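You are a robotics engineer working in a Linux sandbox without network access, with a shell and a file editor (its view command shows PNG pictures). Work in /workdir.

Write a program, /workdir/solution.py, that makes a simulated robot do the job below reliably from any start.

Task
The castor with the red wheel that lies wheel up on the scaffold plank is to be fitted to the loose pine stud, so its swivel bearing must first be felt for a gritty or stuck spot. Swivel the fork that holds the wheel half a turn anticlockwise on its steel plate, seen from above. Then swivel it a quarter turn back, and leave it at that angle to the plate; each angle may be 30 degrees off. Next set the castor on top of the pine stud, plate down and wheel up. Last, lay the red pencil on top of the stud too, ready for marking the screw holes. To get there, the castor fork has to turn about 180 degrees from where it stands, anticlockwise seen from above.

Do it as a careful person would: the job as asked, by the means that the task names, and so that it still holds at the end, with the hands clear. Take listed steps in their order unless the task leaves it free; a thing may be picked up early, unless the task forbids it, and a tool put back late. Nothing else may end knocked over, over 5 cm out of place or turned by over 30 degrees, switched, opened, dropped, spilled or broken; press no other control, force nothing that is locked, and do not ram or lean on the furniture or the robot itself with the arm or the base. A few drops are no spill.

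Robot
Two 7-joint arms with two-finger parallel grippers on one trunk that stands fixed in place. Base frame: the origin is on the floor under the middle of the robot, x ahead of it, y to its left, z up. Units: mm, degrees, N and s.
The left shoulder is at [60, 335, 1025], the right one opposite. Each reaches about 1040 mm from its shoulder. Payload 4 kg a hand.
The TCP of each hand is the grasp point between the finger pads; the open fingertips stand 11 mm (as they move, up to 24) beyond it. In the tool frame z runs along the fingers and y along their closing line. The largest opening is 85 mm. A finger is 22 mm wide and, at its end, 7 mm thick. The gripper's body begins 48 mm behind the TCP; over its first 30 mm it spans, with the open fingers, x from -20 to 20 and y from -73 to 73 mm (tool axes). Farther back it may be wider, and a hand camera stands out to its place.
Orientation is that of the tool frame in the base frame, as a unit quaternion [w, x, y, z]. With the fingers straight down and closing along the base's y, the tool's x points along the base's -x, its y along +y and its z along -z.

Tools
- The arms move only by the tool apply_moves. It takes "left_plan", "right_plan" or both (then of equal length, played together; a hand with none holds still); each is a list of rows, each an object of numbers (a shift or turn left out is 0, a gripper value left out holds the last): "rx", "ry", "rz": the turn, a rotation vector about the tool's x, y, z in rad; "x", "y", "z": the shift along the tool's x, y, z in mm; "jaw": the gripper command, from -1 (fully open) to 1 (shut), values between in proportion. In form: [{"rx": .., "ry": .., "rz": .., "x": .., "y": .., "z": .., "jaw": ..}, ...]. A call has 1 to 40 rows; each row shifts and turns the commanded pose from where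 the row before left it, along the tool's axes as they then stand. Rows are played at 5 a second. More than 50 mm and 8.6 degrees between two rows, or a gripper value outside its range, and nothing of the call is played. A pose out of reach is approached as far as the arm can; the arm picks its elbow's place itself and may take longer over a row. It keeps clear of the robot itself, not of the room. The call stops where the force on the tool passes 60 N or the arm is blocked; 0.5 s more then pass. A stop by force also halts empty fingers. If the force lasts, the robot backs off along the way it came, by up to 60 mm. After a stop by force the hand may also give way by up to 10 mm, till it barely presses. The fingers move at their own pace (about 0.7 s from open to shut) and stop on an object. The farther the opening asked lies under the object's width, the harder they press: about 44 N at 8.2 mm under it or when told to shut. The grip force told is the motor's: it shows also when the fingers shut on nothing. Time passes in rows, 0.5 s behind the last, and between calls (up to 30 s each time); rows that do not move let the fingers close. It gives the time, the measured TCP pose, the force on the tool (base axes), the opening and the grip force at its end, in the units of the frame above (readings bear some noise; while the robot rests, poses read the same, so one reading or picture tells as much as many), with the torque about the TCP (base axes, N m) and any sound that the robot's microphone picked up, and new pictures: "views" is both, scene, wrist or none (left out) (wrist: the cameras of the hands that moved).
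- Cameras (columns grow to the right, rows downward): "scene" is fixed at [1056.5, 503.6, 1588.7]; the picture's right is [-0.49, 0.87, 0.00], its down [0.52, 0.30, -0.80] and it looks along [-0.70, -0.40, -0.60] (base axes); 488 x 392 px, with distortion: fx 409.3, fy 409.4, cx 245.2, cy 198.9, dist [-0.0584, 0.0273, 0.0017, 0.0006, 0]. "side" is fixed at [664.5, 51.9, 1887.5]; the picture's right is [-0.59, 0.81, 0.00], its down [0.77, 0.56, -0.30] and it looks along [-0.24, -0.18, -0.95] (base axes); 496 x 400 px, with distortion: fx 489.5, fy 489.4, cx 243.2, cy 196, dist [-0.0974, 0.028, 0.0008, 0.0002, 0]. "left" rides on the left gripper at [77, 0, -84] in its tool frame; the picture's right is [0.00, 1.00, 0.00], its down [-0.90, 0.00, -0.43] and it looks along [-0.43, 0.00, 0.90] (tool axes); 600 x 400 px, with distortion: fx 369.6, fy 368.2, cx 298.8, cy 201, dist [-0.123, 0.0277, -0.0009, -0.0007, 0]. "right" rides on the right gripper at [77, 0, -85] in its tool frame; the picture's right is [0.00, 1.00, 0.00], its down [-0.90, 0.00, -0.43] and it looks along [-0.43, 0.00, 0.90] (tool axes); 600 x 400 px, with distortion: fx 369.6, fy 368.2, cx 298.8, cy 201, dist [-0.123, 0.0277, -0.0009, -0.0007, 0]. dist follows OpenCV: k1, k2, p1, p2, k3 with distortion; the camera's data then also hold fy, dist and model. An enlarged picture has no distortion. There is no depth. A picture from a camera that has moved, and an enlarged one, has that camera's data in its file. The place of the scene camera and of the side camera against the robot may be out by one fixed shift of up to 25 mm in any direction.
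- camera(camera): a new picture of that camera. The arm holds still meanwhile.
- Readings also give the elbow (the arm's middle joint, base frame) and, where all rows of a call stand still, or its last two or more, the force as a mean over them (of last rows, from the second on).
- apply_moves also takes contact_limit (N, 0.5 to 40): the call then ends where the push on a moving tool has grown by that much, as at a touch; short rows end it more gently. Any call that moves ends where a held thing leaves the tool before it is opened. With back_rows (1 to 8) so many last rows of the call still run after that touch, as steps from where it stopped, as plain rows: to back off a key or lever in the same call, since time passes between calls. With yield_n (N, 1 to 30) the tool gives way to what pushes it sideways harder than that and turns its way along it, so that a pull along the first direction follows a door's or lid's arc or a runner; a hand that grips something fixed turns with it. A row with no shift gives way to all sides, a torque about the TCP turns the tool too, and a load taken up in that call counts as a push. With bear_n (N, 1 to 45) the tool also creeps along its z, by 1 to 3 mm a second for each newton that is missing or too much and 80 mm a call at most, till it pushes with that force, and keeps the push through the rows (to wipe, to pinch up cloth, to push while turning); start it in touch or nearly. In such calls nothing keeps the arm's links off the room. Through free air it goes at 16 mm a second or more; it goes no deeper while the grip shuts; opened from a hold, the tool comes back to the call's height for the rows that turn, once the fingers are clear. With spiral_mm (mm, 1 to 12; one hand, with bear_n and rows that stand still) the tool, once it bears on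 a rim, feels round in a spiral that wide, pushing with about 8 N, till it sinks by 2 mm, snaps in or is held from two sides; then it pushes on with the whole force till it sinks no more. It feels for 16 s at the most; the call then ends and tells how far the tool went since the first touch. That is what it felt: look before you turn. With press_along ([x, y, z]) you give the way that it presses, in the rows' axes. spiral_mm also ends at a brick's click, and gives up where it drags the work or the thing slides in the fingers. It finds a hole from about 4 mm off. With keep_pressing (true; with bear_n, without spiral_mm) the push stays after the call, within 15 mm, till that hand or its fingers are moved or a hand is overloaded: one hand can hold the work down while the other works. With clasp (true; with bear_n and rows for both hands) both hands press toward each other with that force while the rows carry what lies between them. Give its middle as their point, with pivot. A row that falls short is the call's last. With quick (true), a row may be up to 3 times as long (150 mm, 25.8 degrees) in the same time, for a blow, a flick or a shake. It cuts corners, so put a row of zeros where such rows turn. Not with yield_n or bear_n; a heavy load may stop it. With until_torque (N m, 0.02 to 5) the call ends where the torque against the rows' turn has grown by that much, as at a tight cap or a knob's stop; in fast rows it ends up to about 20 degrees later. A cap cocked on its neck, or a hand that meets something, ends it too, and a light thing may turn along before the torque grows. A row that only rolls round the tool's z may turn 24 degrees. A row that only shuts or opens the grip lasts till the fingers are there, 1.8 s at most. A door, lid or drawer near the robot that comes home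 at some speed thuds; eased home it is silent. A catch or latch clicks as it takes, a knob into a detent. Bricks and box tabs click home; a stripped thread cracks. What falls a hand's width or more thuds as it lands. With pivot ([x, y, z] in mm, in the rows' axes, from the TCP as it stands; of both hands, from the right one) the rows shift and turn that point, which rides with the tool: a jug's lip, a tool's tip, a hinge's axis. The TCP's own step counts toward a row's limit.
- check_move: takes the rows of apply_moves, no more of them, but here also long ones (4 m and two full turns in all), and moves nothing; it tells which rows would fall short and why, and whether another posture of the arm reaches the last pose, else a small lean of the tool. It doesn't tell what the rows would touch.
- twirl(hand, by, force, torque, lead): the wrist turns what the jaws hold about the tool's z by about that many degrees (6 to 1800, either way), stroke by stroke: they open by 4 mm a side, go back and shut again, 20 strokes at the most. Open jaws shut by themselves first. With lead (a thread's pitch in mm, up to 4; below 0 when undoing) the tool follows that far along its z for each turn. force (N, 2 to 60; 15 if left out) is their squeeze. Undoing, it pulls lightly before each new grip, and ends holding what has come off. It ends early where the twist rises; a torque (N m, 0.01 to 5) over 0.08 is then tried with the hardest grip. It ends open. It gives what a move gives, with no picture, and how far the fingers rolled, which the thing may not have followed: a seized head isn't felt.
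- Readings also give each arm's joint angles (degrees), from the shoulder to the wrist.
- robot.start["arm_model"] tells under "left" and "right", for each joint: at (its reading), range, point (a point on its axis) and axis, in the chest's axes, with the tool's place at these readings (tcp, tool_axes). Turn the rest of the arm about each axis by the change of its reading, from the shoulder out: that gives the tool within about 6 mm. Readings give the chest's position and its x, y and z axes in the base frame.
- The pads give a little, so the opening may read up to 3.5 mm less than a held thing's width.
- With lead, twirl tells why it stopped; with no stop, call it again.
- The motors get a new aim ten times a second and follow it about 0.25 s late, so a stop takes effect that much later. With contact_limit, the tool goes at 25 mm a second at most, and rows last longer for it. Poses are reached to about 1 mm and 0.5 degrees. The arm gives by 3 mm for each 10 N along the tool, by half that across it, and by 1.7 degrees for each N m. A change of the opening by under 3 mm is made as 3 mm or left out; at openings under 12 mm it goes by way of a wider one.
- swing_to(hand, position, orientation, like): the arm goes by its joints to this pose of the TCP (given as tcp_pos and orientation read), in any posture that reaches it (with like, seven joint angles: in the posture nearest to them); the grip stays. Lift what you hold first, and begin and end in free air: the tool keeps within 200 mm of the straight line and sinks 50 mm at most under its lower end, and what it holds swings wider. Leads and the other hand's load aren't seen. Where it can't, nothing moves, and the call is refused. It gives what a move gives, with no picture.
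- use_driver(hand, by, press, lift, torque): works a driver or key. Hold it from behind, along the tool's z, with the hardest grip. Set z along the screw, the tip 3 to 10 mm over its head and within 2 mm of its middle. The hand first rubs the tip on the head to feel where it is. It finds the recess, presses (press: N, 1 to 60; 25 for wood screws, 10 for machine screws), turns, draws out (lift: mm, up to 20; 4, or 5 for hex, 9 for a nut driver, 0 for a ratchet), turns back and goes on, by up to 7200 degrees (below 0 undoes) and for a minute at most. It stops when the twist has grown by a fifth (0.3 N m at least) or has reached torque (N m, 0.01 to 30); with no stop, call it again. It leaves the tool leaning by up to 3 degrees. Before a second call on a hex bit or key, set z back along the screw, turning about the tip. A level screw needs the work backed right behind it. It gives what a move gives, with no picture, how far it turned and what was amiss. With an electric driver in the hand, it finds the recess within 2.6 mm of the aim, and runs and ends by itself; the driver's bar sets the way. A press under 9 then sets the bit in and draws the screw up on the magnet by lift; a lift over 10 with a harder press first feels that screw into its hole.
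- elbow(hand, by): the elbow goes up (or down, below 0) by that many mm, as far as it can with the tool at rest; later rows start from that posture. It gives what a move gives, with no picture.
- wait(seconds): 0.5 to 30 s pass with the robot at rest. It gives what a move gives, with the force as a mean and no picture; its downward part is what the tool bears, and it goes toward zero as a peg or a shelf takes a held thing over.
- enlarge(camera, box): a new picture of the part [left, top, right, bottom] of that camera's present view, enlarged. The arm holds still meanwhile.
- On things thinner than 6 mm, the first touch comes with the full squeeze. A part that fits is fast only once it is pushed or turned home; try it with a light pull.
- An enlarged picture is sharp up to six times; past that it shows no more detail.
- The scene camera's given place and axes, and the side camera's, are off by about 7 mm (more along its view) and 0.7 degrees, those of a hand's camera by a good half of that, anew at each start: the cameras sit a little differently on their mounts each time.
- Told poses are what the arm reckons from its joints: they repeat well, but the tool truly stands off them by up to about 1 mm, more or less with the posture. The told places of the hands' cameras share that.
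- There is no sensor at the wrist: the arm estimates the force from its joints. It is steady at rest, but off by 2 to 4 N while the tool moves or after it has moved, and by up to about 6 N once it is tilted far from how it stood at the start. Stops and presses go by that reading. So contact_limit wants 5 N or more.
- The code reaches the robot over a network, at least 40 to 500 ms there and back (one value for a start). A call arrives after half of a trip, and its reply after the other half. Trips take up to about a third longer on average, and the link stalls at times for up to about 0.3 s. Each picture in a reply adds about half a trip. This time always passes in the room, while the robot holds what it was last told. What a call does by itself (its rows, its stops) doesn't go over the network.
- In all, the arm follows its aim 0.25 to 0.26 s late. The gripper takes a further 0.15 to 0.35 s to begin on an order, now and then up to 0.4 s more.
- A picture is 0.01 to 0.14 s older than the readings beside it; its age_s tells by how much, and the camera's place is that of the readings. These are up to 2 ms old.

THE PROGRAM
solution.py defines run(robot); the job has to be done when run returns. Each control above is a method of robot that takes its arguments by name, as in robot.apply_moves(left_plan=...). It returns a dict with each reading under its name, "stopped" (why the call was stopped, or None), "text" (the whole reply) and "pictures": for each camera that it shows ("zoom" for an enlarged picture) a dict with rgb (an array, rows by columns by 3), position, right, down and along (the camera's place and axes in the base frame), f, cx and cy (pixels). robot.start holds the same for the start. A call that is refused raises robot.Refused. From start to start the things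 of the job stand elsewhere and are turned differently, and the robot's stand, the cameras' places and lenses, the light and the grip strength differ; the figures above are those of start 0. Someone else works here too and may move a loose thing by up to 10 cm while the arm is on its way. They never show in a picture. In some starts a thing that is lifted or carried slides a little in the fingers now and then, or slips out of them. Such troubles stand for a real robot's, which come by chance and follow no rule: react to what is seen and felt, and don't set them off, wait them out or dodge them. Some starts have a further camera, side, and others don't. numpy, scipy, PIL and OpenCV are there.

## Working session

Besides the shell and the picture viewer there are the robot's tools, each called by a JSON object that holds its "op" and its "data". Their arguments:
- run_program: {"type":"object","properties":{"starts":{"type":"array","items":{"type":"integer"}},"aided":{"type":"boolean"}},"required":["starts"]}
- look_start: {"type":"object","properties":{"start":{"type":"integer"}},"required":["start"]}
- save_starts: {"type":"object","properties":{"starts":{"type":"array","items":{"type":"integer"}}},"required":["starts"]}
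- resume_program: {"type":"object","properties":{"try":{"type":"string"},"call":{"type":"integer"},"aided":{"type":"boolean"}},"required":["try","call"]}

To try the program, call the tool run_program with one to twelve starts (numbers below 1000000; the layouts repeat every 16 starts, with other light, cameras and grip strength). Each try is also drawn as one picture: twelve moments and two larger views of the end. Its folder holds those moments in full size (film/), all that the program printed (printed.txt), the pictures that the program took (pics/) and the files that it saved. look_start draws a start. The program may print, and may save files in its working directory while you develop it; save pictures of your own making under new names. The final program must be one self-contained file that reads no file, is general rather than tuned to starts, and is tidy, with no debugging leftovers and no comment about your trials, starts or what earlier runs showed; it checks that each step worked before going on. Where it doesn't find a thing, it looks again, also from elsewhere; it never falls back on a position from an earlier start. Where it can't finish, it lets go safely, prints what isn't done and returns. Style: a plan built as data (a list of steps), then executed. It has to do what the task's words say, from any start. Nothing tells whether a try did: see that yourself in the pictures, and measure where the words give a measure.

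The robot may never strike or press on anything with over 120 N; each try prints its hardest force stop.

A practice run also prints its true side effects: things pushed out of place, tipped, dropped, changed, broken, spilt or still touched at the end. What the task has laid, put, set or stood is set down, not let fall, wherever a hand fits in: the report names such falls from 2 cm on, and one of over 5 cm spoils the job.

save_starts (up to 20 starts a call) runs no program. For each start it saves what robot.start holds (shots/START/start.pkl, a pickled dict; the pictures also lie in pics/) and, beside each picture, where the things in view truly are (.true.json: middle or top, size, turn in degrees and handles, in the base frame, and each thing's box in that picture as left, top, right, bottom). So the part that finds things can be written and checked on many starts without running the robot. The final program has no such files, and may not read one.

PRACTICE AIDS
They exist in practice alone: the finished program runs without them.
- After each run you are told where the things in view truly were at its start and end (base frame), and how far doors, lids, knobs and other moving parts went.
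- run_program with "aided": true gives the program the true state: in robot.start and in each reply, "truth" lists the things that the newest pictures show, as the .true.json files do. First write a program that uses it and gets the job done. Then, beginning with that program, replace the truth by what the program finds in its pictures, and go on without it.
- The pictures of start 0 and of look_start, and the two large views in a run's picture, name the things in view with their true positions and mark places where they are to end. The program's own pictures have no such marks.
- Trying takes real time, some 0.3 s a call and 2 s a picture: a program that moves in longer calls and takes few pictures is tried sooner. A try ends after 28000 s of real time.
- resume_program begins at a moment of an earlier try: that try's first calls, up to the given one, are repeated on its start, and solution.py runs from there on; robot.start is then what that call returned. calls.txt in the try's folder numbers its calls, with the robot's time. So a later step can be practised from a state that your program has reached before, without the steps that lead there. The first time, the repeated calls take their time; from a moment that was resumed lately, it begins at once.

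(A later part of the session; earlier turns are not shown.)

{"op": "run_program", "data": {"starts": [5000,5001,5002,5003,5004,5005,5006,5007,5008,5009,5010,5011]}}

```text
start 5000: the program ran to its end; ended at 120 s after 72 calls; force stops 0; side effects: none; picture: runs/022_start5000/film.png
truly, at the start (base frame, mm): castor fork middle [514.0, 130.0, 886.0], turned to -0.0 degrees (shut 0.0, open 360.0); swivel castor middle [520.0, 130.0, 864.0], turned 180.0 degrees; pine stud middle [530.0, -30.0, 879.0], turned -178.0 degrees; carpenter pencil middle [503.0, -180.0, 864.0], turned -171.0 degrees; castor wheel middle [502.0, 130.0, 912.0], turned to -0.0 degrees (shut 0.0, open 360.0)
truly, at the end (base frame, mm): castor fork middle [589.0, -36.0, 925.0], turned to 90.8 degrees (shut 0.0, open 360.0); swivel castor middle [589.0, -30.0, 903.0], turned -180.0 degrees; pine stud middle [530.0, -30.0, 879.0], turned -178.0 degrees; carpenter pencil middle [432.0, -34.0, 901.0], turned -179.0 degrees; castor wheel middle [589.0, -48.0, 951.0], turned to 0.3 degrees (shut 0.0, open 360.0)
truly, parts that move: castor fork turns from 0 (shut) to 360 (open) degrees: -0 at the start, -1 to 179.8 on the way, 90.8 at the end; castor wheel turns from 0 (shut) to 360 (open) degrees: -0 at the start, -0 to 0.3 on the way, 0.3 at the end
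Done.

start 5001: the program ran to its end; ended at 115 s after 75 calls; force stops 0; side effects: none; picture: runs/022_start5001/film.png
truly, at the start (base frame, mm): castor fork middle [514.0, 80.0, 886.0], turned to -0.0 degrees (shut 0.0, open 360.0); swivel castor middle [520.0, 80.0, 864.0], turned 180.0 degrees; pine stud middle [530.0, -80.0, 879.0], turned -178.0 degrees; carpenter pencil middle [497.0, -220.0, 864.0], turned 180.0 degrees; castor wheel middle [502.0, 80.0, 912.0], turned to -0.0 degrees (shut 0.0, open 360.0); impact driver middle [517.0, -626.0, 891.0], turned -80.0 degrees; battery pack middle [626.0, -596.0, 896.0], turned -80.0 degrees
truly, at the end (base frame, mm): castor fork middle [593.0, -82.0, 925.0], turned to 91.4 degrees (shut 0.0, open 360.0); swivel castor middle [593.0, -76.0, 903.0], turned -179.0 degrees; pine stud middle [530.0, -80.0, 879.0], turned -178.0 degrees; carpenter pencil middle [435.0, -87.0, 901.0], turned -178.0 degrees; castor wheel middle [594.0, -94.0, 951.0], turned to 0.0 degrees (shut 0.0, open 360.0); casing piece middle [550.0, 680.0, 868.0], turned -177.0 degrees
truly, parts that move: castor fork turns from 0 (shut) to 360 (open) degrees: -0 at the start, -0.1 to 179.3 on the way, 91.4 at the end; castor wheel turns from 0 (shut) to 360 (open) degrees: -0 at the start, -0 to 0.1 on the way, 0 at the end; impact driver trigger slides from 0 (shut) to 8 (open) mm: -0 at the start, -0 to -0 on the way, -0 at the end
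Done.

start 5002: the program ran to its end; ended at 160 s after 91 calls; force stops 0; side effects: none; picture: runs/022_start5002/film.png
truly, at the start (base frame, mm): castor fork middle [514.0, 130.0, 886.0], turned to -0.0 degrees (shut 0.0, open 360.0); swivel castor middle [520.0, 130.0, 864.0], turned 180.0 degrees; pine stud middle [530.0, -30.0, 879.0], turned -178.0 degrees; carpenter pencil middle [627.0, -160.0, 864.0], turned 175.0 degrees; castor wheel middle [502.0, 130.0, 912.0], turned to -0.0 degrees (shut 0.0, open 360.0)
truly, at the end (base frame, mm): castor fork middle [470.0, -40.0, 925.0], turned to 90.6 degrees (shut 0.0, open 360.0); swivel castor middle [470.0, -34.0, 903.0], turned -178.0 degrees; pine stud middle [530.0, -30.0, 879.0], turned -178.0 degrees; carpenter pencil middle [597.0, -30.0, 902.0], turned -178.0 degrees; castor wheel middle [471.0, -52.0, 951.0], turned to 0.2 degrees (shut 0.0, open 360.0); casing piece middle [550.0, 730.0, 868.0], turned -177.0 degrees
truly, parts that move: castor fork turns from 0 (shut) to 360 (open) degrees: -0 at the start, -0 to 180.6 on the way, 90.6 at the end; castor wheel turns from 0 (shut) to 360 (open) degrees: -0 at the start, -0.1 to 0.2 on the way, 0.2 at the end; impact driver trigger slides from 0 (shut) to 8 (open) mm: -0 at the start, -0 to -0 on the way, -0 at the end; impact driver chuck turns from 0 (shut) to 360 (open) degrees: 0.8 at the start, 0.8 to 0.8 on the way, 0.8 at the end
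Trying to lay the pencil on the stud: the pencil isn't where it was
Done.

start 5003: the program ran to its end; ended at 143 s after 87 calls; force stops 0; side effects: none; picture: runs/022_start5003/film.png
truly, at the start (base frame, mm): castor fork middle [514.0, 80.0, 886.0], turned to -0.0 degrees (shut 0.0, open 360.0); swivel castor middle [520.0, 80.0, 864.0], turned 180.0 degrees; pine stud middle [530.0, -80.0, 879.0], turned -178.0 degrees; carpenter pencil middle [580.0, -199.0, 864.0], turned 3.0 degrees; castor wheel middle [502.0, 80.0, 912.0], turned to -0.0 degrees (shut 0.0, open 360.0)
truly, at the end (base frame, mm): castor fork middle [466.0, -83.0, 925.0], turned to 92.0 degrees (shut 0.0, open 360.0); swivel castor middle [466.0, -77.0, 903.0], turned -179.0 degrees; pine stud middle [530.0, -80.0, 879.0], turned -178.0 degrees; carpenter pencil middle [624.0, -77.0, 901.0], turned 2.0 degrees; castor wheel middle [467.0, -95.0, 951.0], turned to 0.0 degrees (shut 0.0, open 360.0)
truly, parts that move: castor fork turns from 0 (shut) to 360 (open) degrees: -0 at the start, -0 to 180.7 on the way, 92 at the end; castor wheel turns from 0 (shut) to 360 (open) degrees: -0 at the start, -0 to 0.1 on the way, 0 at the end; impact driver trigger slides from 0 (shut) to 8 (open) mm: -0 at the start, -0 to -0 on the way, -0 at the end; impact driver chuck turns from 0 (shut) to 360 (open) degrees: 0.8 at the start, 0.8 to 0.8 on the way, 0.8 at the end
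Trying to lay the pencil on the stud: the pencil isn't where it was
Trying to lay the pencil on the stud: what the hand held has slipped out
Done.

start 5004: the program ran to its end; ended at 131 s after 74 calls; force stops 0; side effects: none; picture: runs/022_start5004/film.png
truly, at the start (base frame, mm): castor fork middle [514.0, 80.0, 886.0], turned to -0.0 degrees (shut 0.0, open 360.0); swivel castor middle [520.0, 80.0, 864.0], turned 180.0 degrees; pine stud middle [530.0, -80.0, 879.0], turned -178.0 degrees; carpenter pencil middle [497.0, -220.0, 864.0], turned 180.0 degrees; castor wheel middle [502.0, 80.0, 912.0], turned to -0.0 degrees (shut 0.0, open 360.0); impact driver middle [517.0, -626.0, 891.0], turned -80.0 degrees; battery pack middle [626.0, -596.0, 896.0], turned -80.0 degrees; impact driver chuck middle [478.0, -708.0, 889.0], turned to 0.8 degrees (shut 0.0, open 360.0)
truly, at the end (base frame, mm): castor fork middle [595.0, -80.0, 925.0], turned to 91.0 degrees (shut 0.0, open 360.0); swivel castor middle [595.0, -74.0, 903.0], turned -180.0 degrees; pine stud middle [530.0, -80.0, 879.0], turned -178.0 degrees; carpenter pencil middle [436.0, -83.0, 901.0], turned -178.0 degrees; castor wheel middle [595.0, -92.0, 951.0], turned to 0.0 degrees (shut 0.0, open 360.0)
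truly, parts that move: castor fork turns from 0 (shut) to 360 (open) degrees: -0 at the start, -0.1 to 178.5 on the way, 91 at the end; castor wheel turns from 0 (shut) to 360 (open) degrees: -0 at the start, -0 to 0.1 on the way, 0 at the end; impact driver chuck turns from 0 (shut) to 360 (open) degrees: 0.8 at the start, 0.8 to 0.8 on the way, 0.8 at the end
Done.

start 5005: the program ran to its end; ended at 118 s after 73 calls; force stops 0; side effects: none; picture: runs/022_start5005/film.png
truly, at the start (base frame, mm): castor fork middle [514.0, 80.0, 886.0], turned to -0.0 degrees (shut 0.0, open 360.0); swivel castor middle [520.0, 80.0, 864.0], turned 180.0 degrees; pine stud middle [530.0, -80.0, 879.0], turned -178.0 degrees; carpenter pencil middle [518.0, -199.0, 864.0], turned 174.0 degrees; castor wheel middle [502.0, 80.0, 912.0], turned to -0.0 degrees (shut 0.0, open 360.0)
truly, at the end (base frame, mm): castor fork middle [592.0, -84.0, 925.0], turned to 91.7 degrees (shut 0.0, open 360.0); swivel castor middle [592.0, -78.0, 903.0], turned -180.0 degrees; pine stud middle [530.0, -80.0, 879.0], turned -178.0 degrees; carpenter pencil middle [431.0, -83.0, 901.0], turned -178.0 degrees; castor wheel middle [593.0, -96.0, 951.0], turned to -0.1 degrees (shut 0.0, open 360.0); casing piece middle [550.0, 680.0, 868.0], turned -177.0 degrees
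truly, parts that move: castor fork turns from 0 (shut) to 360 (open) degrees: -0 at the start, -0 to 179.8 on the way, 91.7 at the end; castor wheel turns from 0 (shut) to 360 (open) degrees: -0 at the start, -0.1 to 0.1 on the way, -0.1 at the end; impact driver trigger slides from 0 (shut) to 8 (open) mm: -0 at the start, -0 to -0 on the way, -0 at the end
Done.

start 5006: the program ran to its end; ended at 115 s after 73 calls; force stops 0; side effects: none; picture: runs/022_start5006/film.png
truly, at the start (base frame, mm): castor fork middle [514.0, 80.0, 886.0], turned to -0.0 degrees (shut 0.0, open 360.0); swivel castor middle [520.0, 80.0, 864.0], turned 180.0 degrees; pine stud middle [530.0, -80.0, 879.0], turned -178.0 degrees; carpenter pencil middle [582.0, -223.0, 864.0], turned 168.0 degrees; castor wheel middle [502.0, 80.0, 912.0], turned to -0.0 degrees (shut 0.0, open 360.0)
truly, at the end (base frame, mm): castor fork middle [471.0, -83.0, 925.0], turned to 91.3 degrees (shut 0.0, open 360.0); swivel castor middle [471.0, -77.0, 903.0], turned -180.0 degrees; pine stud middle [530.0, -80.0, 879.0], turned -178.0 degrees; carpenter pencil middle [616.0, -79.0, 901.0], turned -179.0 degrees; castor wheel middle [471.0, -95.0, 951.0], turned to 0.2 degrees (shut 0.0, open 360.0); casing piece middle [550.0, 680.0, 868.0], turned -177.0 degrees
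truly, parts that move: castor fork turns from 0 (shut) to 360 (open) degrees: -0 at the start, -0.4 to 176.2 on the way, 91.3 at the end; castor wheel turns from 0 (shut) to 360 (open) degrees: -0 at the start, -0 to 0.2 on the way, 0.2 at the end
Done.

start 5007: the program ran to its end; ended at 150 s after 73 calls; force stops 0; side effects: none; picture: runs/022_start5007/film.png
truly, at the start (base frame, mm): castor fork middle [514.0, 80.0, 886.0], turned to -0.0 degrees (shut 0.0, open 360.0); swivel castor middle [520.0, 80.0, 864.0], turned -180.0 degrees; pine stud middle [530.0, -80.0, 879.0], turned -178.0 degrees; carpenter pencil middle [448.0, -206.0, 864.0], turned -147.0 degrees; castor wheel middle [502.0, 80.0, 912.0], turned to -0.0 degrees (shut 0.0, open 360.0)
truly, at the end (base frame, mm): castor fork middle [592.0, -82.0, 925.0], turned to 91.5 degrees (shut 0.0, open 360.0); swivel castor middle [592.0, -76.0, 903.0], turned -179.0 degrees; pine stud middle [530.0, -80.0, 879.0], turned -178.0 degrees; carpenter pencil middle [433.0, -85.0, 901.0], turned -177.0 degrees; castor wheel middle [593.0, -94.0, 951.0], turned to 0.1 degrees (shut 0.0, open 360.0); casing piece middle [550.0, 680.0, 868.0], turned -177.0 degrees
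truly, parts that move: castor fork turns from 0 (shut) to 360 (open) degrees: -0 at the start, -0 to 180.7 on the way, 91.5 at the end; castor wheel turns from 0 (shut) to 360 (open) degrees: -0 at the start, -0 to 0.3 on the way, 0.1 at the end
Done.

start 5008: the program ran to its end; ended at 111 s after 71 calls; force stops 0; side effects: none; picture: runs/022_start5008/film.png
truly, at the start (base frame, mm): castor fork middle [514.0, -20.0, 886.0], turned to -0.0 degrees (shut 0.0, open 360.0); swivel castor middle [520.0, -20.0, 864.0], turned 180.0 degrees; pine stud middle [530.0, -180.0, 879.0], turned -178.0 degrees; carpenter pencil middle [497.0, -320.0, 864.0], turned 180.0 degrees; castor wheel middle [502.0, -20.0, 912.0], turned to -0.0 degrees (shut 0.0, open 360.0)
truly, at the end (base frame, mm): castor fork middle [596.0, -183.0, 925.0], turned to 92.1 degrees (shut 0.0, open 360.0); swivel castor middle [595.0, -177.0, 903.0], turned -180.0 degrees; pine stud middle [530.0, -180.0, 879.0], turned -178.0 degrees; carpenter pencil middle [436.0, -185.0, 901.0], turned -178.0 degrees; castor wheel middle [596.0, -195.0, 951.0], turned to -0.2 degrees (shut 0.0, open 360.0); casing piece middle [550.0, 580.0, 868.0], turned -177.0 degrees
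truly, parts that move: castor fork turns from 0 (shut) to 360 (open) degrees: -0 at the start, -0.2 to 180.7 on the way, 92.1 at the end; castor wheel turns from 0 (shut) to 360 (open) degrees: -0 at the start, -0.2 to -0 on the way, -0.2 at the end
Done.

start 5009: the program ran to its end; ended at 128 s after 73 calls; force stops 0; side effects: none; picture: runs/022_start5009/film.png
truly, at the start (base frame, mm): castor fork middle [514.0, 130.0, 886.0], turned to -0.0 degrees (shut 0.0, open 360.0); swivel castor middle [520.0, 130.0, 864.0], turned -180.0 degrees; pine stud middle [530.0, -30.0, 879.0], turned -178.0 degrees; carpenter pencil middle [645.0, -181.0, 864.0], turned 29.0 degrees; castor wheel middle [502.0, 130.0, 912.0], turned to -0.0 degrees (shut 0.0, open 360.0); impact driver middle [517.0, -575.0, 891.0], turned -80.0 degrees; impact driver direction switch middle [495.0, -579.0, 887.0], slid to -0.0 (shut 0.0, open 7.0)
truly, at the end (base frame, mm): castor fork middle [463.0, -39.0, 925.0], turned to 90.5 degrees (shut 0.0, open 360.0); swivel castor middle [463.0, -32.0, 903.0], turned -179.0 degrees; pine stud middle [530.0, -30.0, 879.0], turned -178.0 degrees; carpenter pencil middle [623.0, -24.0, 901.0], turned 3.0 degrees; castor wheel middle [464.0, -50.0, 951.0], turned to -0.0 degrees (shut 0.0, open 360.0); casing piece middle [550.0, 730.0, 868.0], turned -177.0 degrees
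truly, parts that move: castor fork turns from 0 (shut) to 360 (open) degrees: -0 at the start, -0 to 179.2 on the way, 90.5 at the end; castor wheel turns from 0 (shut) to 360 (open) degrees: -0 at the start, -0 to -0 on the way, -0 at the end; impact driver direction switch slides from 0 (shut) to 7 (open) mm: -0 at the start, -0 to -0 on the way, -0 at the end; impact driver trigger slides from 0 (shut) to 8 (open) mm: -0 at the start, -0 to -0 on the way, -0 at the end; impact driver chuck turns from 0 (shut) to 360 (open) degrees: 0.8 at the start, 0.8 to 0.8 on the way, 0.8 at the end
Done.

start 5010: the program ran to its end; ended at 168 s after 89 calls; force stops 0; side effects: none; picture: runs/022_start5010/film.png
truly, at the start (base frame, mm): castor fork middle [514.0, 130.0, 886.0], turned to -0.0 degrees (shut 0.0, open 360.0); swivel castor middle [520.0, 130.0, 864.0], turned 180.0 degrees; pine stud middle [530.0, -30.0, 879.0], turned -178.0 degrees; carpenter pencil middle [604.0, -168.0, 864.0], turned -177.0 degrees; castor wheel middle [502.0, 130.0, 912.0], turned to -0.0 degrees (shut 0.0, open 360.0)
truly, at the end (base frame, mm): castor fork middle [475.0, -39.0, 925.0], turned to 91.1 degrees (shut 0.0, open 360.0); swivel castor middle [475.0, -33.0, 903.0], turned -179.0 degrees; pine stud middle [530.0, -30.0, 879.0], turned -178.0 degrees; carpenter pencil middle [617.0, -28.0, 901.0], turned -178.0 degrees; castor wheel middle [476.0, -51.0, 951.0], turned to 0.1 degrees (shut 0.0, open 360.0); casing piece middle [550.0, 730.0, 868.0], turned -177.0 degrees
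truly, parts that move: castor fork turns from 0 (shut) to 360 (open) degrees: -0 at the start, -0.2 to 181.3 on the way, 91.1 at the end; castor wheel turns from 0 (shut) to 360 (open) degrees: -0 at the start, -0 to 0.1 on the way, 0.1 at the end; impact driver trigger slides from 0 (shut) to 8 (open) mm: -0 at the start, -0 to -0 on the way, -0 at the end
Trying to lay the pencil on the stud: the pencil isn't where it was
Done.

start 5011: the program ran to its end; ended at 125 s after 73 calls; force stops 0; side effects: none; picture: runs/022_start5011/film.png
truly, at the start (base frame, mm): castor fork middle [514.0, 80.0, 886.0], turned to -0.0 degrees (shut 0.0, open 360.0); swivel castor middle [520.0, 80.0, 864.0], turned 180.0 degrees; pine stud middle [530.0, -80.0, 879.0], turned -178.0 degrees; carpenter pencil middle [626.0, -219.0, 864.0], turned 170.0 degrees; castor wheel middle [502.0, 80.0, 912.0], turned to -0.0 degrees (shut 0.0, open 360.0)
truly, at the end (base frame, mm): castor fork middle [466.0, -85.0, 925.0], turned to 92.9 degrees (shut 0.0, open 360.0); swivel castor middle [466.0, -79.0, 903.0], turned 180.0 degrees; pine stud middle [530.0, -80.0, 879.0], turned -178.0 degrees; carpenter pencil middle [609.0, -77.0, 901.0], turned -178.0 degrees; castor wheel middle [467.0, -97.0, 951.0], turned to -0.0 degrees (shut 0.0, open 360.0); casing piece middle [550.0, 680.0, 868.0], turned -177.0 degrees
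truly, parts that move: castor fork turns from 0 (shut) to 360 (open) degrees: -0 at the start, -0.2 to 180.1 on the way, 92.9 at the end; castor wheel turns from 0 (shut) to 360 (open) degrees: -0 at the start, -0 to -0 on the way, -0 at the end; impact driver trigger slides from 0 (shut) to 8 (open) mm: -0 at the start, -0 to -0 on the way, -0 at the end
Done.
```

View /workdir/runs/022_start5003/film.png

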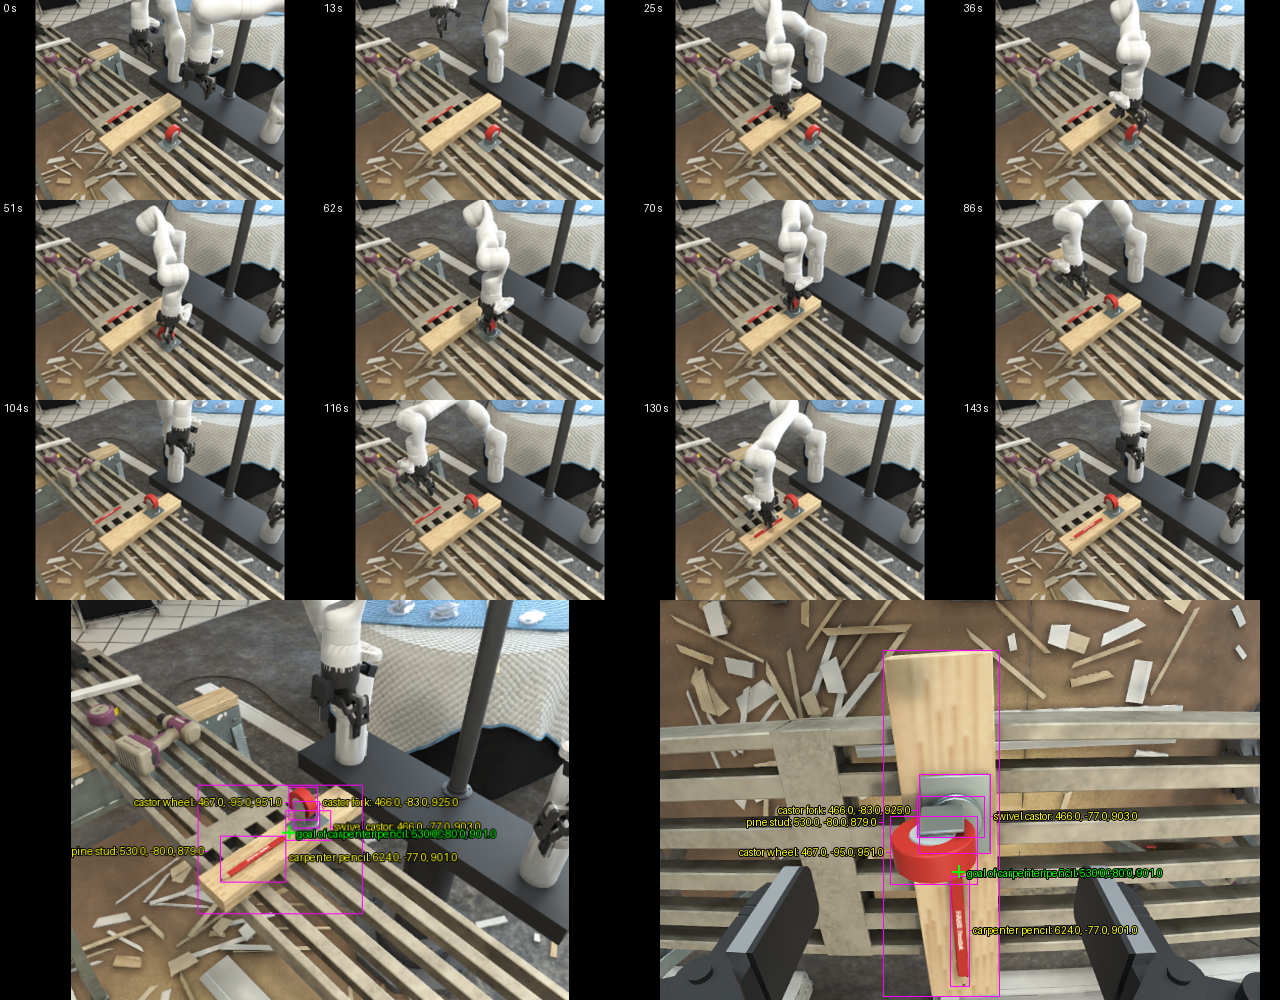

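{"op": "run_program", "data": {"starts": [5012,5013,5014,5015,6116,6233,6350,6467,6584,6701,6818,6935]}}

```text
start 5012: the program ran to its end; ended at 122 s after 73 calls; force stops 0; side effects: none; picture: runs/023_start5012/film.png
truly, at the start (base frame, mm): castor fork middle [514.0, 80.0, 886.0], turned to -0.0 degrees (shut 0.0, open 360.0); swivel castor middle [520.0, 80.0, 864.0], turned 180.0 degrees; pine stud middle [530.0, -80.0, 879.0], turned -178.0 degrees; carpenter pencil middle [570.0, -213.0, 864.0], turned 153.0 degrees; castor wheel middle [502.0, 80.0, 912.0], turned to -0.0 degrees (shut 0.0, open 360.0); impact driver middle [517.0, -626.0, 891.0], turned -80.0 degrees; battery pack middle [626.0, -596.0, 896.0], turned -80.0 degrees
truly, at the end (base frame, mm): castor fork middle [471.0, -86.0, 925.0], turned to 93.2 degrees (shut 0.0, open 360.0); swivel castor middle [470.0, -80.0, 903.0], turned 179.0 degrees; pine stud middle [530.0, -80.0, 879.0], turned -178.0 degrees; carpenter pencil middle [609.0, -80.0, 901.0], turned -178.0 degrees; castor wheel middle [471.0, -98.0, 951.0], turned to 0.1 degrees (shut 0.0, open 360.0)
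truly, parts that move: castor fork turns from 0 (shut) to 360 (open) degrees: -0 at the start, -0 to 181.9 on the way, 93.2 at the end; castor wheel turns from 0 (shut) to 360 (open) degrees: -0 at the start, -0 to 0.1 on the way, 0.1 at the end
Done.

start 5013: the program ran to its end; ended at 139 s after 72 calls; force stops 0; side effects: none; picture: runs/023_start5013/film.png
truly, at the start (base frame, mm): castor fork middle [514.0, 80.0, 886.0], turned to -0.0 degrees (shut 0.0, open 360.0); swivel castor middle [520.0, 80.0, 864.0], turned 180.0 degrees; pine stud middle [530.0, -80.0, 879.0], turned -178.0 degrees; carpenter pencil middle [558.0, -229.0, 864.0], turned -175.0 degrees; castor wheel middle [502.0, 80.0, 912.0], turned to -0.0 degrees (shut 0.0, open 360.0); impact driver middle [517.0, -626.0, 891.0], turned -80.0 degrees; impact driver direction switch middle [495.0, -630.0, 887.0], slid to -0.0 (shut 0.0, open 7.0); battery pack middle [626.0, -596.0, 896.0], turned -80.0 degrees; impact driver trigger middle [517.0, -646.0, 891.0], slid to -0.0 (shut 0.0, open 8.0)
truly, at the end (base frame, mm): castor fork middle [469.0, -86.0, 925.0], turned to 92.0 degrees (shut 0.0, open 360.0); swivel castor middle [468.0, -79.0, 903.0], turned 180.0 degrees; pine stud middle [530.0, -80.0, 879.0], turned -178.0 degrees; carpenter pencil middle [613.0, -77.0, 901.0], turned -178.0 degrees; castor wheel middle [469.0, -97.0, 951.0], turned to 0.3 degrees (shut 0.0, open 360.0); casing piece middle [550.0, 680.0, 868.0], turned -177.0 degrees
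truly, parts that move: castor fork turns from 0 (shut) to 360 (open) degrees: -0 at the start, -0.1 to 179.1 on the way, 92 at the end; castor wheel turns from 0 (shut) to 360 (open) degrees: -0 at the start, -0 to 0.3 on the way, 0.3 at the end; impact driver direction switch slides from 0 (shut) to 7 (open) mm: -0 at the start, -0 to -0 on the way, -0 at the end; impact driver trigger slides from 0 (shut) to 8 (open) mm: -0 at the start, -0 to -0 on the way, -0 at the end
Done.

start 5014: the program ran to its end; ended at 145 s after 72 calls; force stops 0; side effects: none; picture: runs/023_start5014/film.png
truly, at the start (base frame, mm): castor fork middle [514.0, 80.0, 886.0], turned to -0.0 degrees (shut 0.0, open 360.0); swivel castor middle [520.0, 80.0, 864.0], turned 180.0 degrees; pine stud middle [530.0, -80.0, 879.0], turned -178.0 degrees; carpenter pencil middle [523.0, -234.0, 864.0], turned 50.0 degrees; castor wheel middle [502.0, 80.0, 912.0], turned to -0.0 degrees (shut 0.0, open 360.0)
truly, at the end (base frame, mm): castor fork middle [582.0, -83.0, 925.0], turned to 92.6 degrees (shut 0.0, open 360.0); swivel castor middle [582.0, -77.0, 903.0], turned -178.0 degrees; pine stud middle [530.0, -80.0, 879.0], turned -178.0 degrees; carpenter pencil middle [446.0, -85.0, 901.0], turned 2.0 degrees; castor wheel middle [583.0, -95.0, 951.0], turned to 0.1 degrees (shut 0.0, open 360.0); casing piece middle [550.0, 680.0, 868.0], turned -177.0 degrees
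truly, parts that move: castor fork turns from 0 (shut) to 360 (open) degrees: -0 at the start, -0 to 181.7 on the way, 92.6 at the end; castor wheel turns from 0 (shut) to 360 (open) degrees: -0 at the start, -0 to 0.1 on the way, 0.1 at the end; impact driver direction switch slides from 0 (shut) to 7 (open) mm: -0 at the start, -0 to -0 on the way, -0 at the end; impact driver trigger slides from 0 (shut) to 8 (open) mm: -0 at the start, -0 to -0 on the way, -0 at the end
Done.

start 5015: the program ran to its end; ended at 128 s after 78 calls; force stops 0; side effects: none; picture: runs/023_start5015/film.png
truly, at the start (base frame, mm): castor fork middle [514.0, 80.0, 886.0], turned to -0.0 degrees (shut 0.0, open 360.0); swivel castor middle [520.0, 80.0, 864.0], turned 180.0 degrees; pine stud middle [530.0, -80.0, 879.0], turned -178.0 degrees; carpenter pencil middle [619.0, -236.0, 864.0], turned -7.0 degrees; castor wheel middle [502.0, 80.0, 912.0], turned to -0.0 degrees (shut 0.0, open 360.0)
truly, at the end (base frame, mm): castor fork middle [592.0, -82.0, 925.0], turned to 92.3 degrees (shut 0.0, open 360.0); swivel castor middle [592.0, -76.0, 903.0], turned -179.0 degrees; pine stud middle [530.0, -80.0, 879.0], turned -178.0 degrees; carpenter pencil middle [454.0, -83.0, 901.0], turned 2.0 degrees; castor wheel middle [593.0, -94.0, 951.0], turned to -0.1 degrees (shut 0.0, open 360.0); casing piece middle [550.0, 680.0, 868.0], turned -177.0 degrees
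truly, parts that move: castor fork turns from 0 (shut) to 360 (open) degrees: -0 at the start, -0.3 to 180.4 on the way, 92.3 at the end; castor wheel turns from 0 (shut) to 360 (open) degrees: -0 at the start, -0.1 to 0.1 on the way, -0.1 at the end; impact driver direction switch slides from 0 (shut) to 7 (open) mm: -0 at the start, -0 to -0 on the way, -0 at the end
Done.

start 6116: the program ran to its end; ended at 122 s after 73 calls; force stops 0; side effects: none; picture: runs/023_start6116/film.png
truly, at the start (base frame, mm): castor fork middle [514.0, 80.0, 886.0], turned to -0.0 degrees (shut 0.0, open 360.0); swivel castor middle [520.0, 80.0, 864.0], turned 180.0 degrees; pine stud middle [530.0, -80.0, 879.0], turned -178.0 degrees; carpenter pencil middle [570.0, -213.0, 864.0], turned 153.0 degrees; castor wheel middle [502.0, 80.0, 912.0], turned to -0.0 degrees (shut 0.0, open 360.0)
truly, at the end (base frame, mm): castor fork middle [471.0, -86.0, 925.0], turned to 90.7 degrees (shut 0.0, open 360.0); swivel castor middle [470.0, -80.0, 903.0], turned -178.0 degrees; pine stud middle [530.0, -80.0, 879.0], turned -178.0 degrees; carpenter pencil middle [612.0, -81.0, 901.0], turned -179.0 degrees; castor wheel middle [471.0, -98.0, 951.0], turned to 0.1 degrees (shut 0.0, open 360.0); casing piece middle [550.0, 680.0, 868.0], turned -177.0 degrees
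truly, parts that move: castor fork turns from 0 (shut) to 360 (open) degrees: -0 at the start, -0.2 to 179.1 on the way, 90.7 at the end; castor wheel turns from 0 (shut) to 360 (open) degrees: -0 at the start, -0 to 0.1 on the way, 0.1 at the end
Done.

start 6233: the program ran to its end; ended at 145 s after 90 calls; force stops 0; side effects: none; picture: runs/023_start6233/film.png
truly, at the start (base frame, mm): castor fork middle [514.0, 80.0, 886.0], turned to -0.0 degrees (shut 0.0, open 360.0); swivel castor middle [520.0, 80.0, 864.0], turned 180.0 degrees; pine stud middle [530.0, -80.0, 879.0], turned -178.0 degrees; carpenter pencil middle [497.0, -220.0, 864.0], turned 180.0 degrees; castor wheel middle [502.0, 80.0, 912.0], turned to -0.0 degrees (shut 0.0, open 360.0)
truly, at the end (base frame, mm): castor fork middle [595.0, -83.0, 925.0], turned to 93.2 degrees (shut 0.0, open 360.0); swivel castor middle [594.0, -77.0, 903.0], turned -179.0 degrees; pine stud middle [530.0, -80.0, 879.0], turned -178.0 degrees; carpenter pencil middle [436.0, -83.0, 901.0], turned -178.0 degrees; castor wheel middle [595.0, -95.0, 951.0], turned to -0.2 degrees (shut 0.0, open 360.0)
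truly, parts that move: castor fork turns from 0 (shut) to 360 (open) degrees: -0 at the start, -0.7 to 180.9 on the way, 93.2 at the end; castor wheel turns from 0 (shut) to 360 (open) degrees: -0 at the start, -0.2 to -0 on the way, -0.2 at the end; impact driver trigger slides from 0 (shut) to 8 (open) mm: -0 at the start, -0 to -0 on the way, -0 at the end; impact driver direction switch slides from 0 (shut) to 7 (open) mm: -0 at the start, -0 to -0 on the way, -0 at the end
Trying to lay the pencil on the stud: the pencil isn't where it was
Done.

start 6350: the program ran to its end; ended at 124 s after 77 calls; force stops 0; side effects: none; picture: runs/023_start6350/film.png
truly, at the start (base frame, mm): castor fork middle [514.0, 80.0, 886.0], turned to -0.0 degrees (shut 0.0, open 360.0); swivel castor middle [520.0, 80.0, 864.0], turned 180.0 degrees; pine stud middle [530.0, -80.0, 879.0], turned -178.0 degrees; carpenter pencil middle [582.0, -223.0, 864.0], turned 168.0 degrees; castor wheel middle [502.0, 80.0, 912.0], turned to -0.0 degrees (shut 0.0, open 360.0)
truly, at the end (base frame, mm): castor fork middle [466.0, -84.0, 925.0], turned to 93.7 degrees (shut 0.0, open 360.0); swivel castor middle [465.0, -78.0, 903.0], turned -180.0 degrees; pine stud middle [530.0, -80.0, 879.0], turned -178.0 degrees; carpenter pencil middle [608.0, -78.0, 901.0], turned -177.0 degrees; castor wheel middle [466.0, -96.0, 951.0], turned to -0.1 degrees (shut 0.0, open 360.0); casing piece middle [550.0, 680.0, 868.0], turned -177.0 degrees
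truly, parts that move: castor fork turns from 0 (shut) to 360 (open) degrees: -0 at the start, -0 to 180.2 on the way, 93.7 at the end; castor wheel turns from 0 (shut) to 360 (open) degrees: -0 at the start, -0.1 to -0 on the way, -0.1 at the end; impact driver direction switch slides from 0 (shut) to 7 (open) mm: -0 at the start, -0 to -0 on the way, -0 at the end; impact driver trigger slides from 0 (shut) to 8 (open) mm: -0 at the start, -0 to -0 on the way, -0 at the end
Done.

start 6467: the program ran to its end; ended at 117 s after 73 calls; force stops 0; side effects: none; picture: runs/023_start6467/film.png
truly, at the start (base frame, mm): castor fork middle [514.0, 80.0, 886.0], turned to -0.0 degrees (shut 0.0, open 360.0); swivel castor middle [520.0, 80.0, 864.0], turned -180.0 degrees; pine stud middle [530.0, -80.0, 879.0], turned -178.0 degrees; carpenter pencil middle [627.0, -219.0, 864.0], turned 171.0 degrees; castor wheel middle [502.0, 80.0, 912.0], turned to -0.0 degrees (shut 0.0, open 360.0)
truly, at the end (base frame, mm): castor fork middle [467.0, -83.0, 925.0], turned to 92.1 degrees (shut 0.0, open 360.0); swivel castor middle [466.0, -77.0, 903.0], turned -178.0 degrees; pine stud middle [530.0, -80.0, 879.0], turned -178.0 degrees; carpenter pencil middle [608.0, -76.0, 901.0], turned -178.0 degrees; castor wheel middle [468.0, -95.0, 951.0], turned to 1.1 degrees (shut 0.0, open 360.0); casing piece middle [550.0, 680.0, 868.0], turned -177.0 degrees
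truly, parts that move: castor fork turns from 0 (shut) to 360 (open) degrees: -0 at the start, -0.2 to 180.5 on the way, 92.1 at the end; castor wheel turns from 0 (shut) to 360 (open) degrees: -0 at the start, -0 to 1.1 on the way, 1.1 at the end
Done.

start 6584: the program ran to its end; ended at 120 s after 73 calls; force stops 0; side effects: none; picture: runs/023_start6584/film.png
truly, at the start (base frame, mm): castor fork middle [514.0, 130.0, 886.0], turned to -0.0 degrees (shut 0.0, open 360.0); swivel castor middle [520.0, 130.0, 864.0], turned -180.0 degrees; pine stud middle [530.0, -30.0, 879.0], turned -178.0 degrees; carpenter pencil middle [504.0, -179.0, 864.0], turned -171.0 degrees; castor wheel middle [502.0, 130.0, 912.0], turned to -0.0 degrees (shut 0.0, open 360.0); impact driver middle [517.0, -575.0, 891.0], turned -80.0 degrees
truly, at the end (base frame, mm): castor fork middle [591.0, -36.0, 925.0], turned to 88.6 degrees (shut 0.0, open 360.0); swivel castor middle [591.0, -30.0, 903.0], turned -179.0 degrees; pine stud middle [530.0, -30.0, 879.0], turned -178.0 degrees; carpenter pencil middle [435.0, -36.0, 901.0], turned -178.0 degrees; castor wheel middle [590.0, -48.0, 951.0], turned to 0.0 degrees (shut 0.0, open 360.0); casing piece middle [550.0, 730.0, 868.0], turned -177.0 degrees
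truly, parts that move: castor fork turns from 0 (shut) to 360 (open) degrees: -0 at the start, -0 to 180 on the way, 88.6 at the end; castor wheel turns from 0 (shut) to 360 (open) degrees: -0 at the start, -0 to 0.2 on the way, 0 at the end
Done.

start 6701: the program ran to its end; ended at 134 s after 73 calls; force stops 0; side effects: none; picture: runs/023_start6701/film.png
truly, at the start (base frame, mm): castor fork middle [514.0, 80.0, 886.0], turned to -0.0 degrees (shut 0.0, open 360.0); swivel castor middle [520.0, 80.0, 864.0], turned -180.0 degrees; pine stud middle [530.0, -80.0, 879.0], turned -178.0 degrees; carpenter pencil middle [519.0, -199.0, 864.0], turned 174.0 degrees; castor wheel middle [502.0, 80.0, 912.0], turned to -0.0 degrees (shut 0.0, open 360.0)
truly, at the end (base frame, mm): castor fork middle [587.0, -82.0, 925.0], turned to 93.7 degrees (shut 0.0, open 360.0); swivel castor middle [586.0, -75.0, 903.0], turned -179.0 degrees; pine stud middle [530.0, -80.0, 879.0], turned -178.0 degrees; carpenter pencil middle [427.0, -82.0, 901.0], turned -178.0 degrees; castor wheel middle [588.0, -93.0, 951.0], turned to -0.0 degrees (shut 0.0, open 360.0); casing piece middle [550.0, 680.0, 868.0], turned -177.0 degrees
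truly, parts that move: castor fork turns from 0 (shut) to 360 (open) degrees: -0 at the start, -0 to 177.3 on the way, 93.7 at the end; castor wheel turns from 0 (shut) to 360 (open) degrees: -0 at the start, -0 to 0.1 on the way, -0 at the end
Done.

start 6818: the program ran to its end; ended at 133 s after 73 calls; force stops 0; side effects: none; picture: runs/023_start6818/film.png
truly, at the start (base frame, mm): castor fork middle [514.0, 130.0, 886.0], turned to -0.0 degrees (shut 0.0, open 360.0); swivel castor middle [520.0, 130.0, 864.0], turned 180.0 degrees; pine stud middle [530.0, -30.0, 879.0], turned -178.0 degrees; carpenter pencil middle [604.0, -168.0, 864.0], turned -177.0 degrees; castor wheel middle [502.0, 130.0, 912.0], turned to -0.0 degrees (shut 0.0, open 360.0); battery pack middle [626.0, -546.0, 896.0], turned -80.0 degrees; impact driver middle [517.0, -576.0, 891.0], turned -80.0 degrees
truly, at the end (base frame, mm): castor fork middle [471.0, -38.0, 925.0], turned to 90.1 degrees (shut 0.0, open 360.0); swivel castor middle [470.0, -31.0, 903.0], turned -178.0 degrees; pine stud middle [530.0, -30.0, 879.0], turned -178.0 degrees; carpenter pencil middle [612.0, -28.0, 901.0], turned -178.0 degrees; castor wheel middle [471.0, -49.0, 951.0], turned to 0.1 degrees (shut 0.0, open 360.0)
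truly, parts that move: castor fork turns from 0 (shut) to 360 (open) degrees: -0 at the start, -0 to 181.3 on the way, 90.1 at the end; castor wheel turns from 0 (shut) to 360 (open) degrees: -0 at the start, -0 to 0.1 on the way, 0.1 at the end
Done.

start 6935: the program ran to its end; ended at 119 s after 74 calls; force stops 0; side effects: none; picture: runs/023_start6935/film.png
truly, at the start (base frame, mm): castor fork middle [514.0, 80.0, 886.0], turned to -0.0 degrees (shut 0.0, open 360.0); swivel castor middle [520.0, 80.0, 864.0], turned 180.0 degrees; pine stud middle [530.0, -80.0, 879.0], turned -178.0 degrees; carpenter pencil middle [619.0, -236.0, 864.0], turned -7.0 degrees; castor wheel middle [502.0, 80.0, 912.0], turned to -0.0 degrees (shut 0.0, open 360.0)
truly, at the end (base frame, mm): castor fork middle [589.0, -82.0, 925.0], turned to 91.3 degrees (shut 0.0, open 360.0); swivel castor middle [589.0, -75.0, 903.0], turned -177.0 degrees; pine stud middle [530.0, -80.0, 879.0], turned -178.0 degrees; carpenter pencil middle [449.0, -81.0, 901.0], turned 2.0 degrees; castor wheel middle [590.0, -93.0, 951.0], turned to -0.2 degrees (shut 0.0, open 360.0)
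truly, parts that move: castor fork turns from 0 (shut) to 360 (open) degrees: -0 at the start, -0.4 to 179.1 on the way, 91.3 at the end; castor wheel turns from 0 (shut) to 360 (open) degrees: -0 at the start, -0.2 to -0 on the way, -0.2 at the end
Done.
```

View /workdir/runs/023_start6233/film.png

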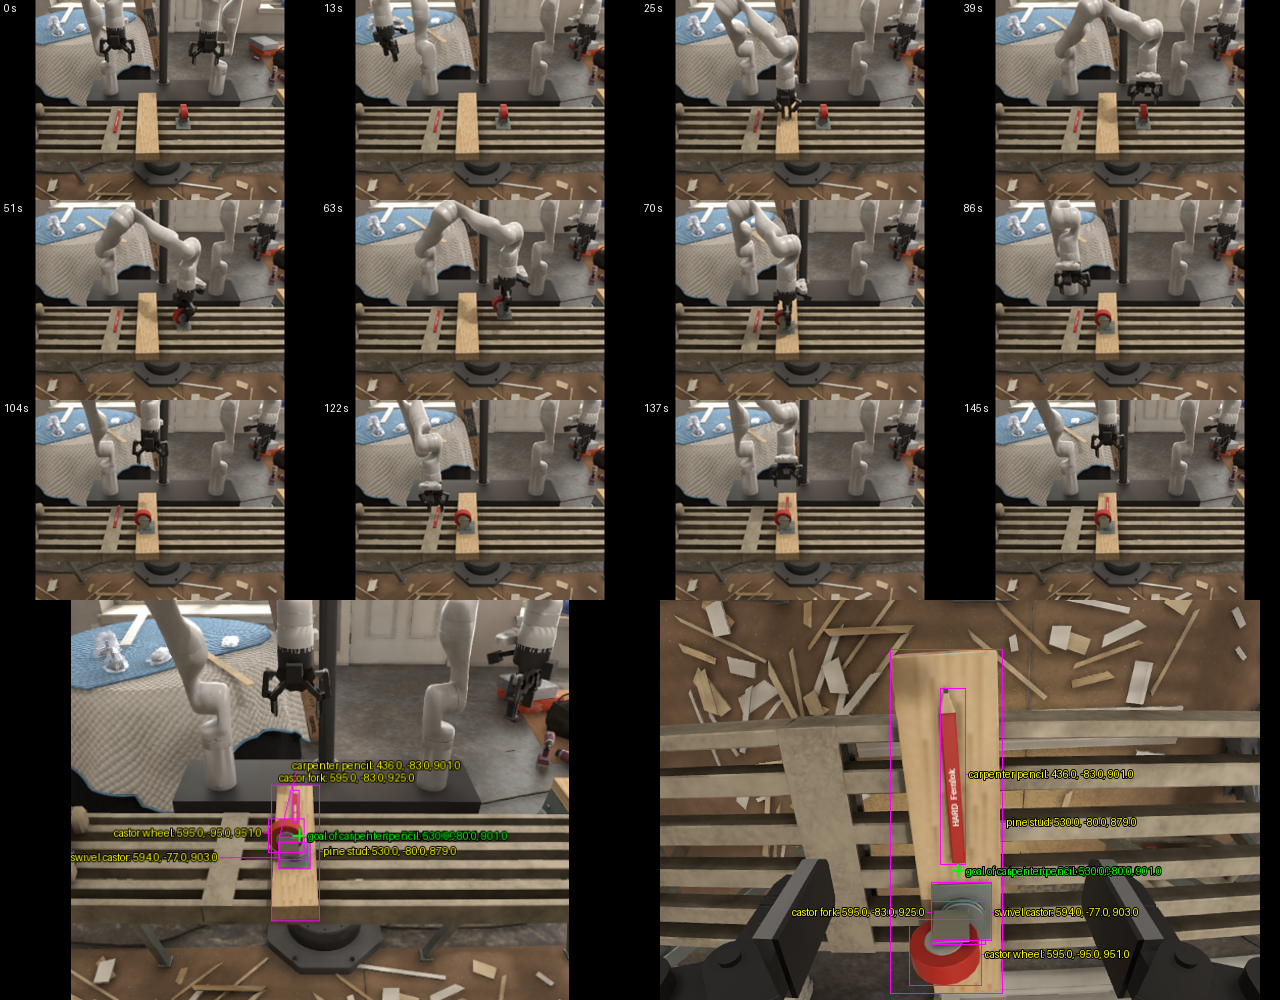

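```bash
cd /workdir; md5sum solution.py; grep -n "#" solution.py | grep -v "# -----"; grep -n "print(\|^import\|^from" solution.py; grep -c . runs/02[23]_*/printed.txt | grep -v ":1$"
```

```text
a8941ebb9d08ed9cd6f1ffa6e9a44ce2  solution.py
15:# Sizes of the things of the job, in mm.
24:# The robot, in mm, degrees and N.
32:PARK = (350.0, 430.0)  # where an idle hand waits, ahead and aside
33:NEAREST_AIM = 440.0  # looking at nearer places would bring a hand too close to the trunk
35:# Heights of the TCP over the plank, or over what the thing rests on.
39:# Distances that the moves keep, in mm.
40:OVERVIEW_BACK = 150.0  # from the hand to what it looks at from above
41:CASTOR_GAP, PENCIL_GAP = 22.0, 13.0  # between a carried thing and the stud's top
42:SPACING = 150.0  # between the middles of the castor and the pencil on the stud
43:LEAST_ROOM = 6.0  # beside a finger that goes down
44:CASTOR_ROOM = 58.0  # round the swivel's axis, for the plate to turn in
47:# What the checks ask for.
683:    # Getting about.
720:    # Looking.
794:    # The castor.
882:        along = stud.local(aim)[0]  # its ends don't show from here
914:    # The pencil.
1017:    # The end.
3:import itertools
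4:from collections import Counter
5:from contextlib import suppress
6:from dataclasses import dataclass, replace
7:from functools import partial
8:from typing import Callable
10:import cv2
11:import numpy as np
12:from scipy.optimize import least_squares
13:from scipy.spatial.transform import Rotation
1054:            print(f"Trying to {name}: {trouble}")
1071:    print("Not done: " + "; ".join(undone) if undone else "Done.")
runs/022_start5002/printed.txt:2
runs/022_start5003/printed.txt:3
runs/022_start5010/printed.txt:2
runs/023_start6233/printed.txt:2
```

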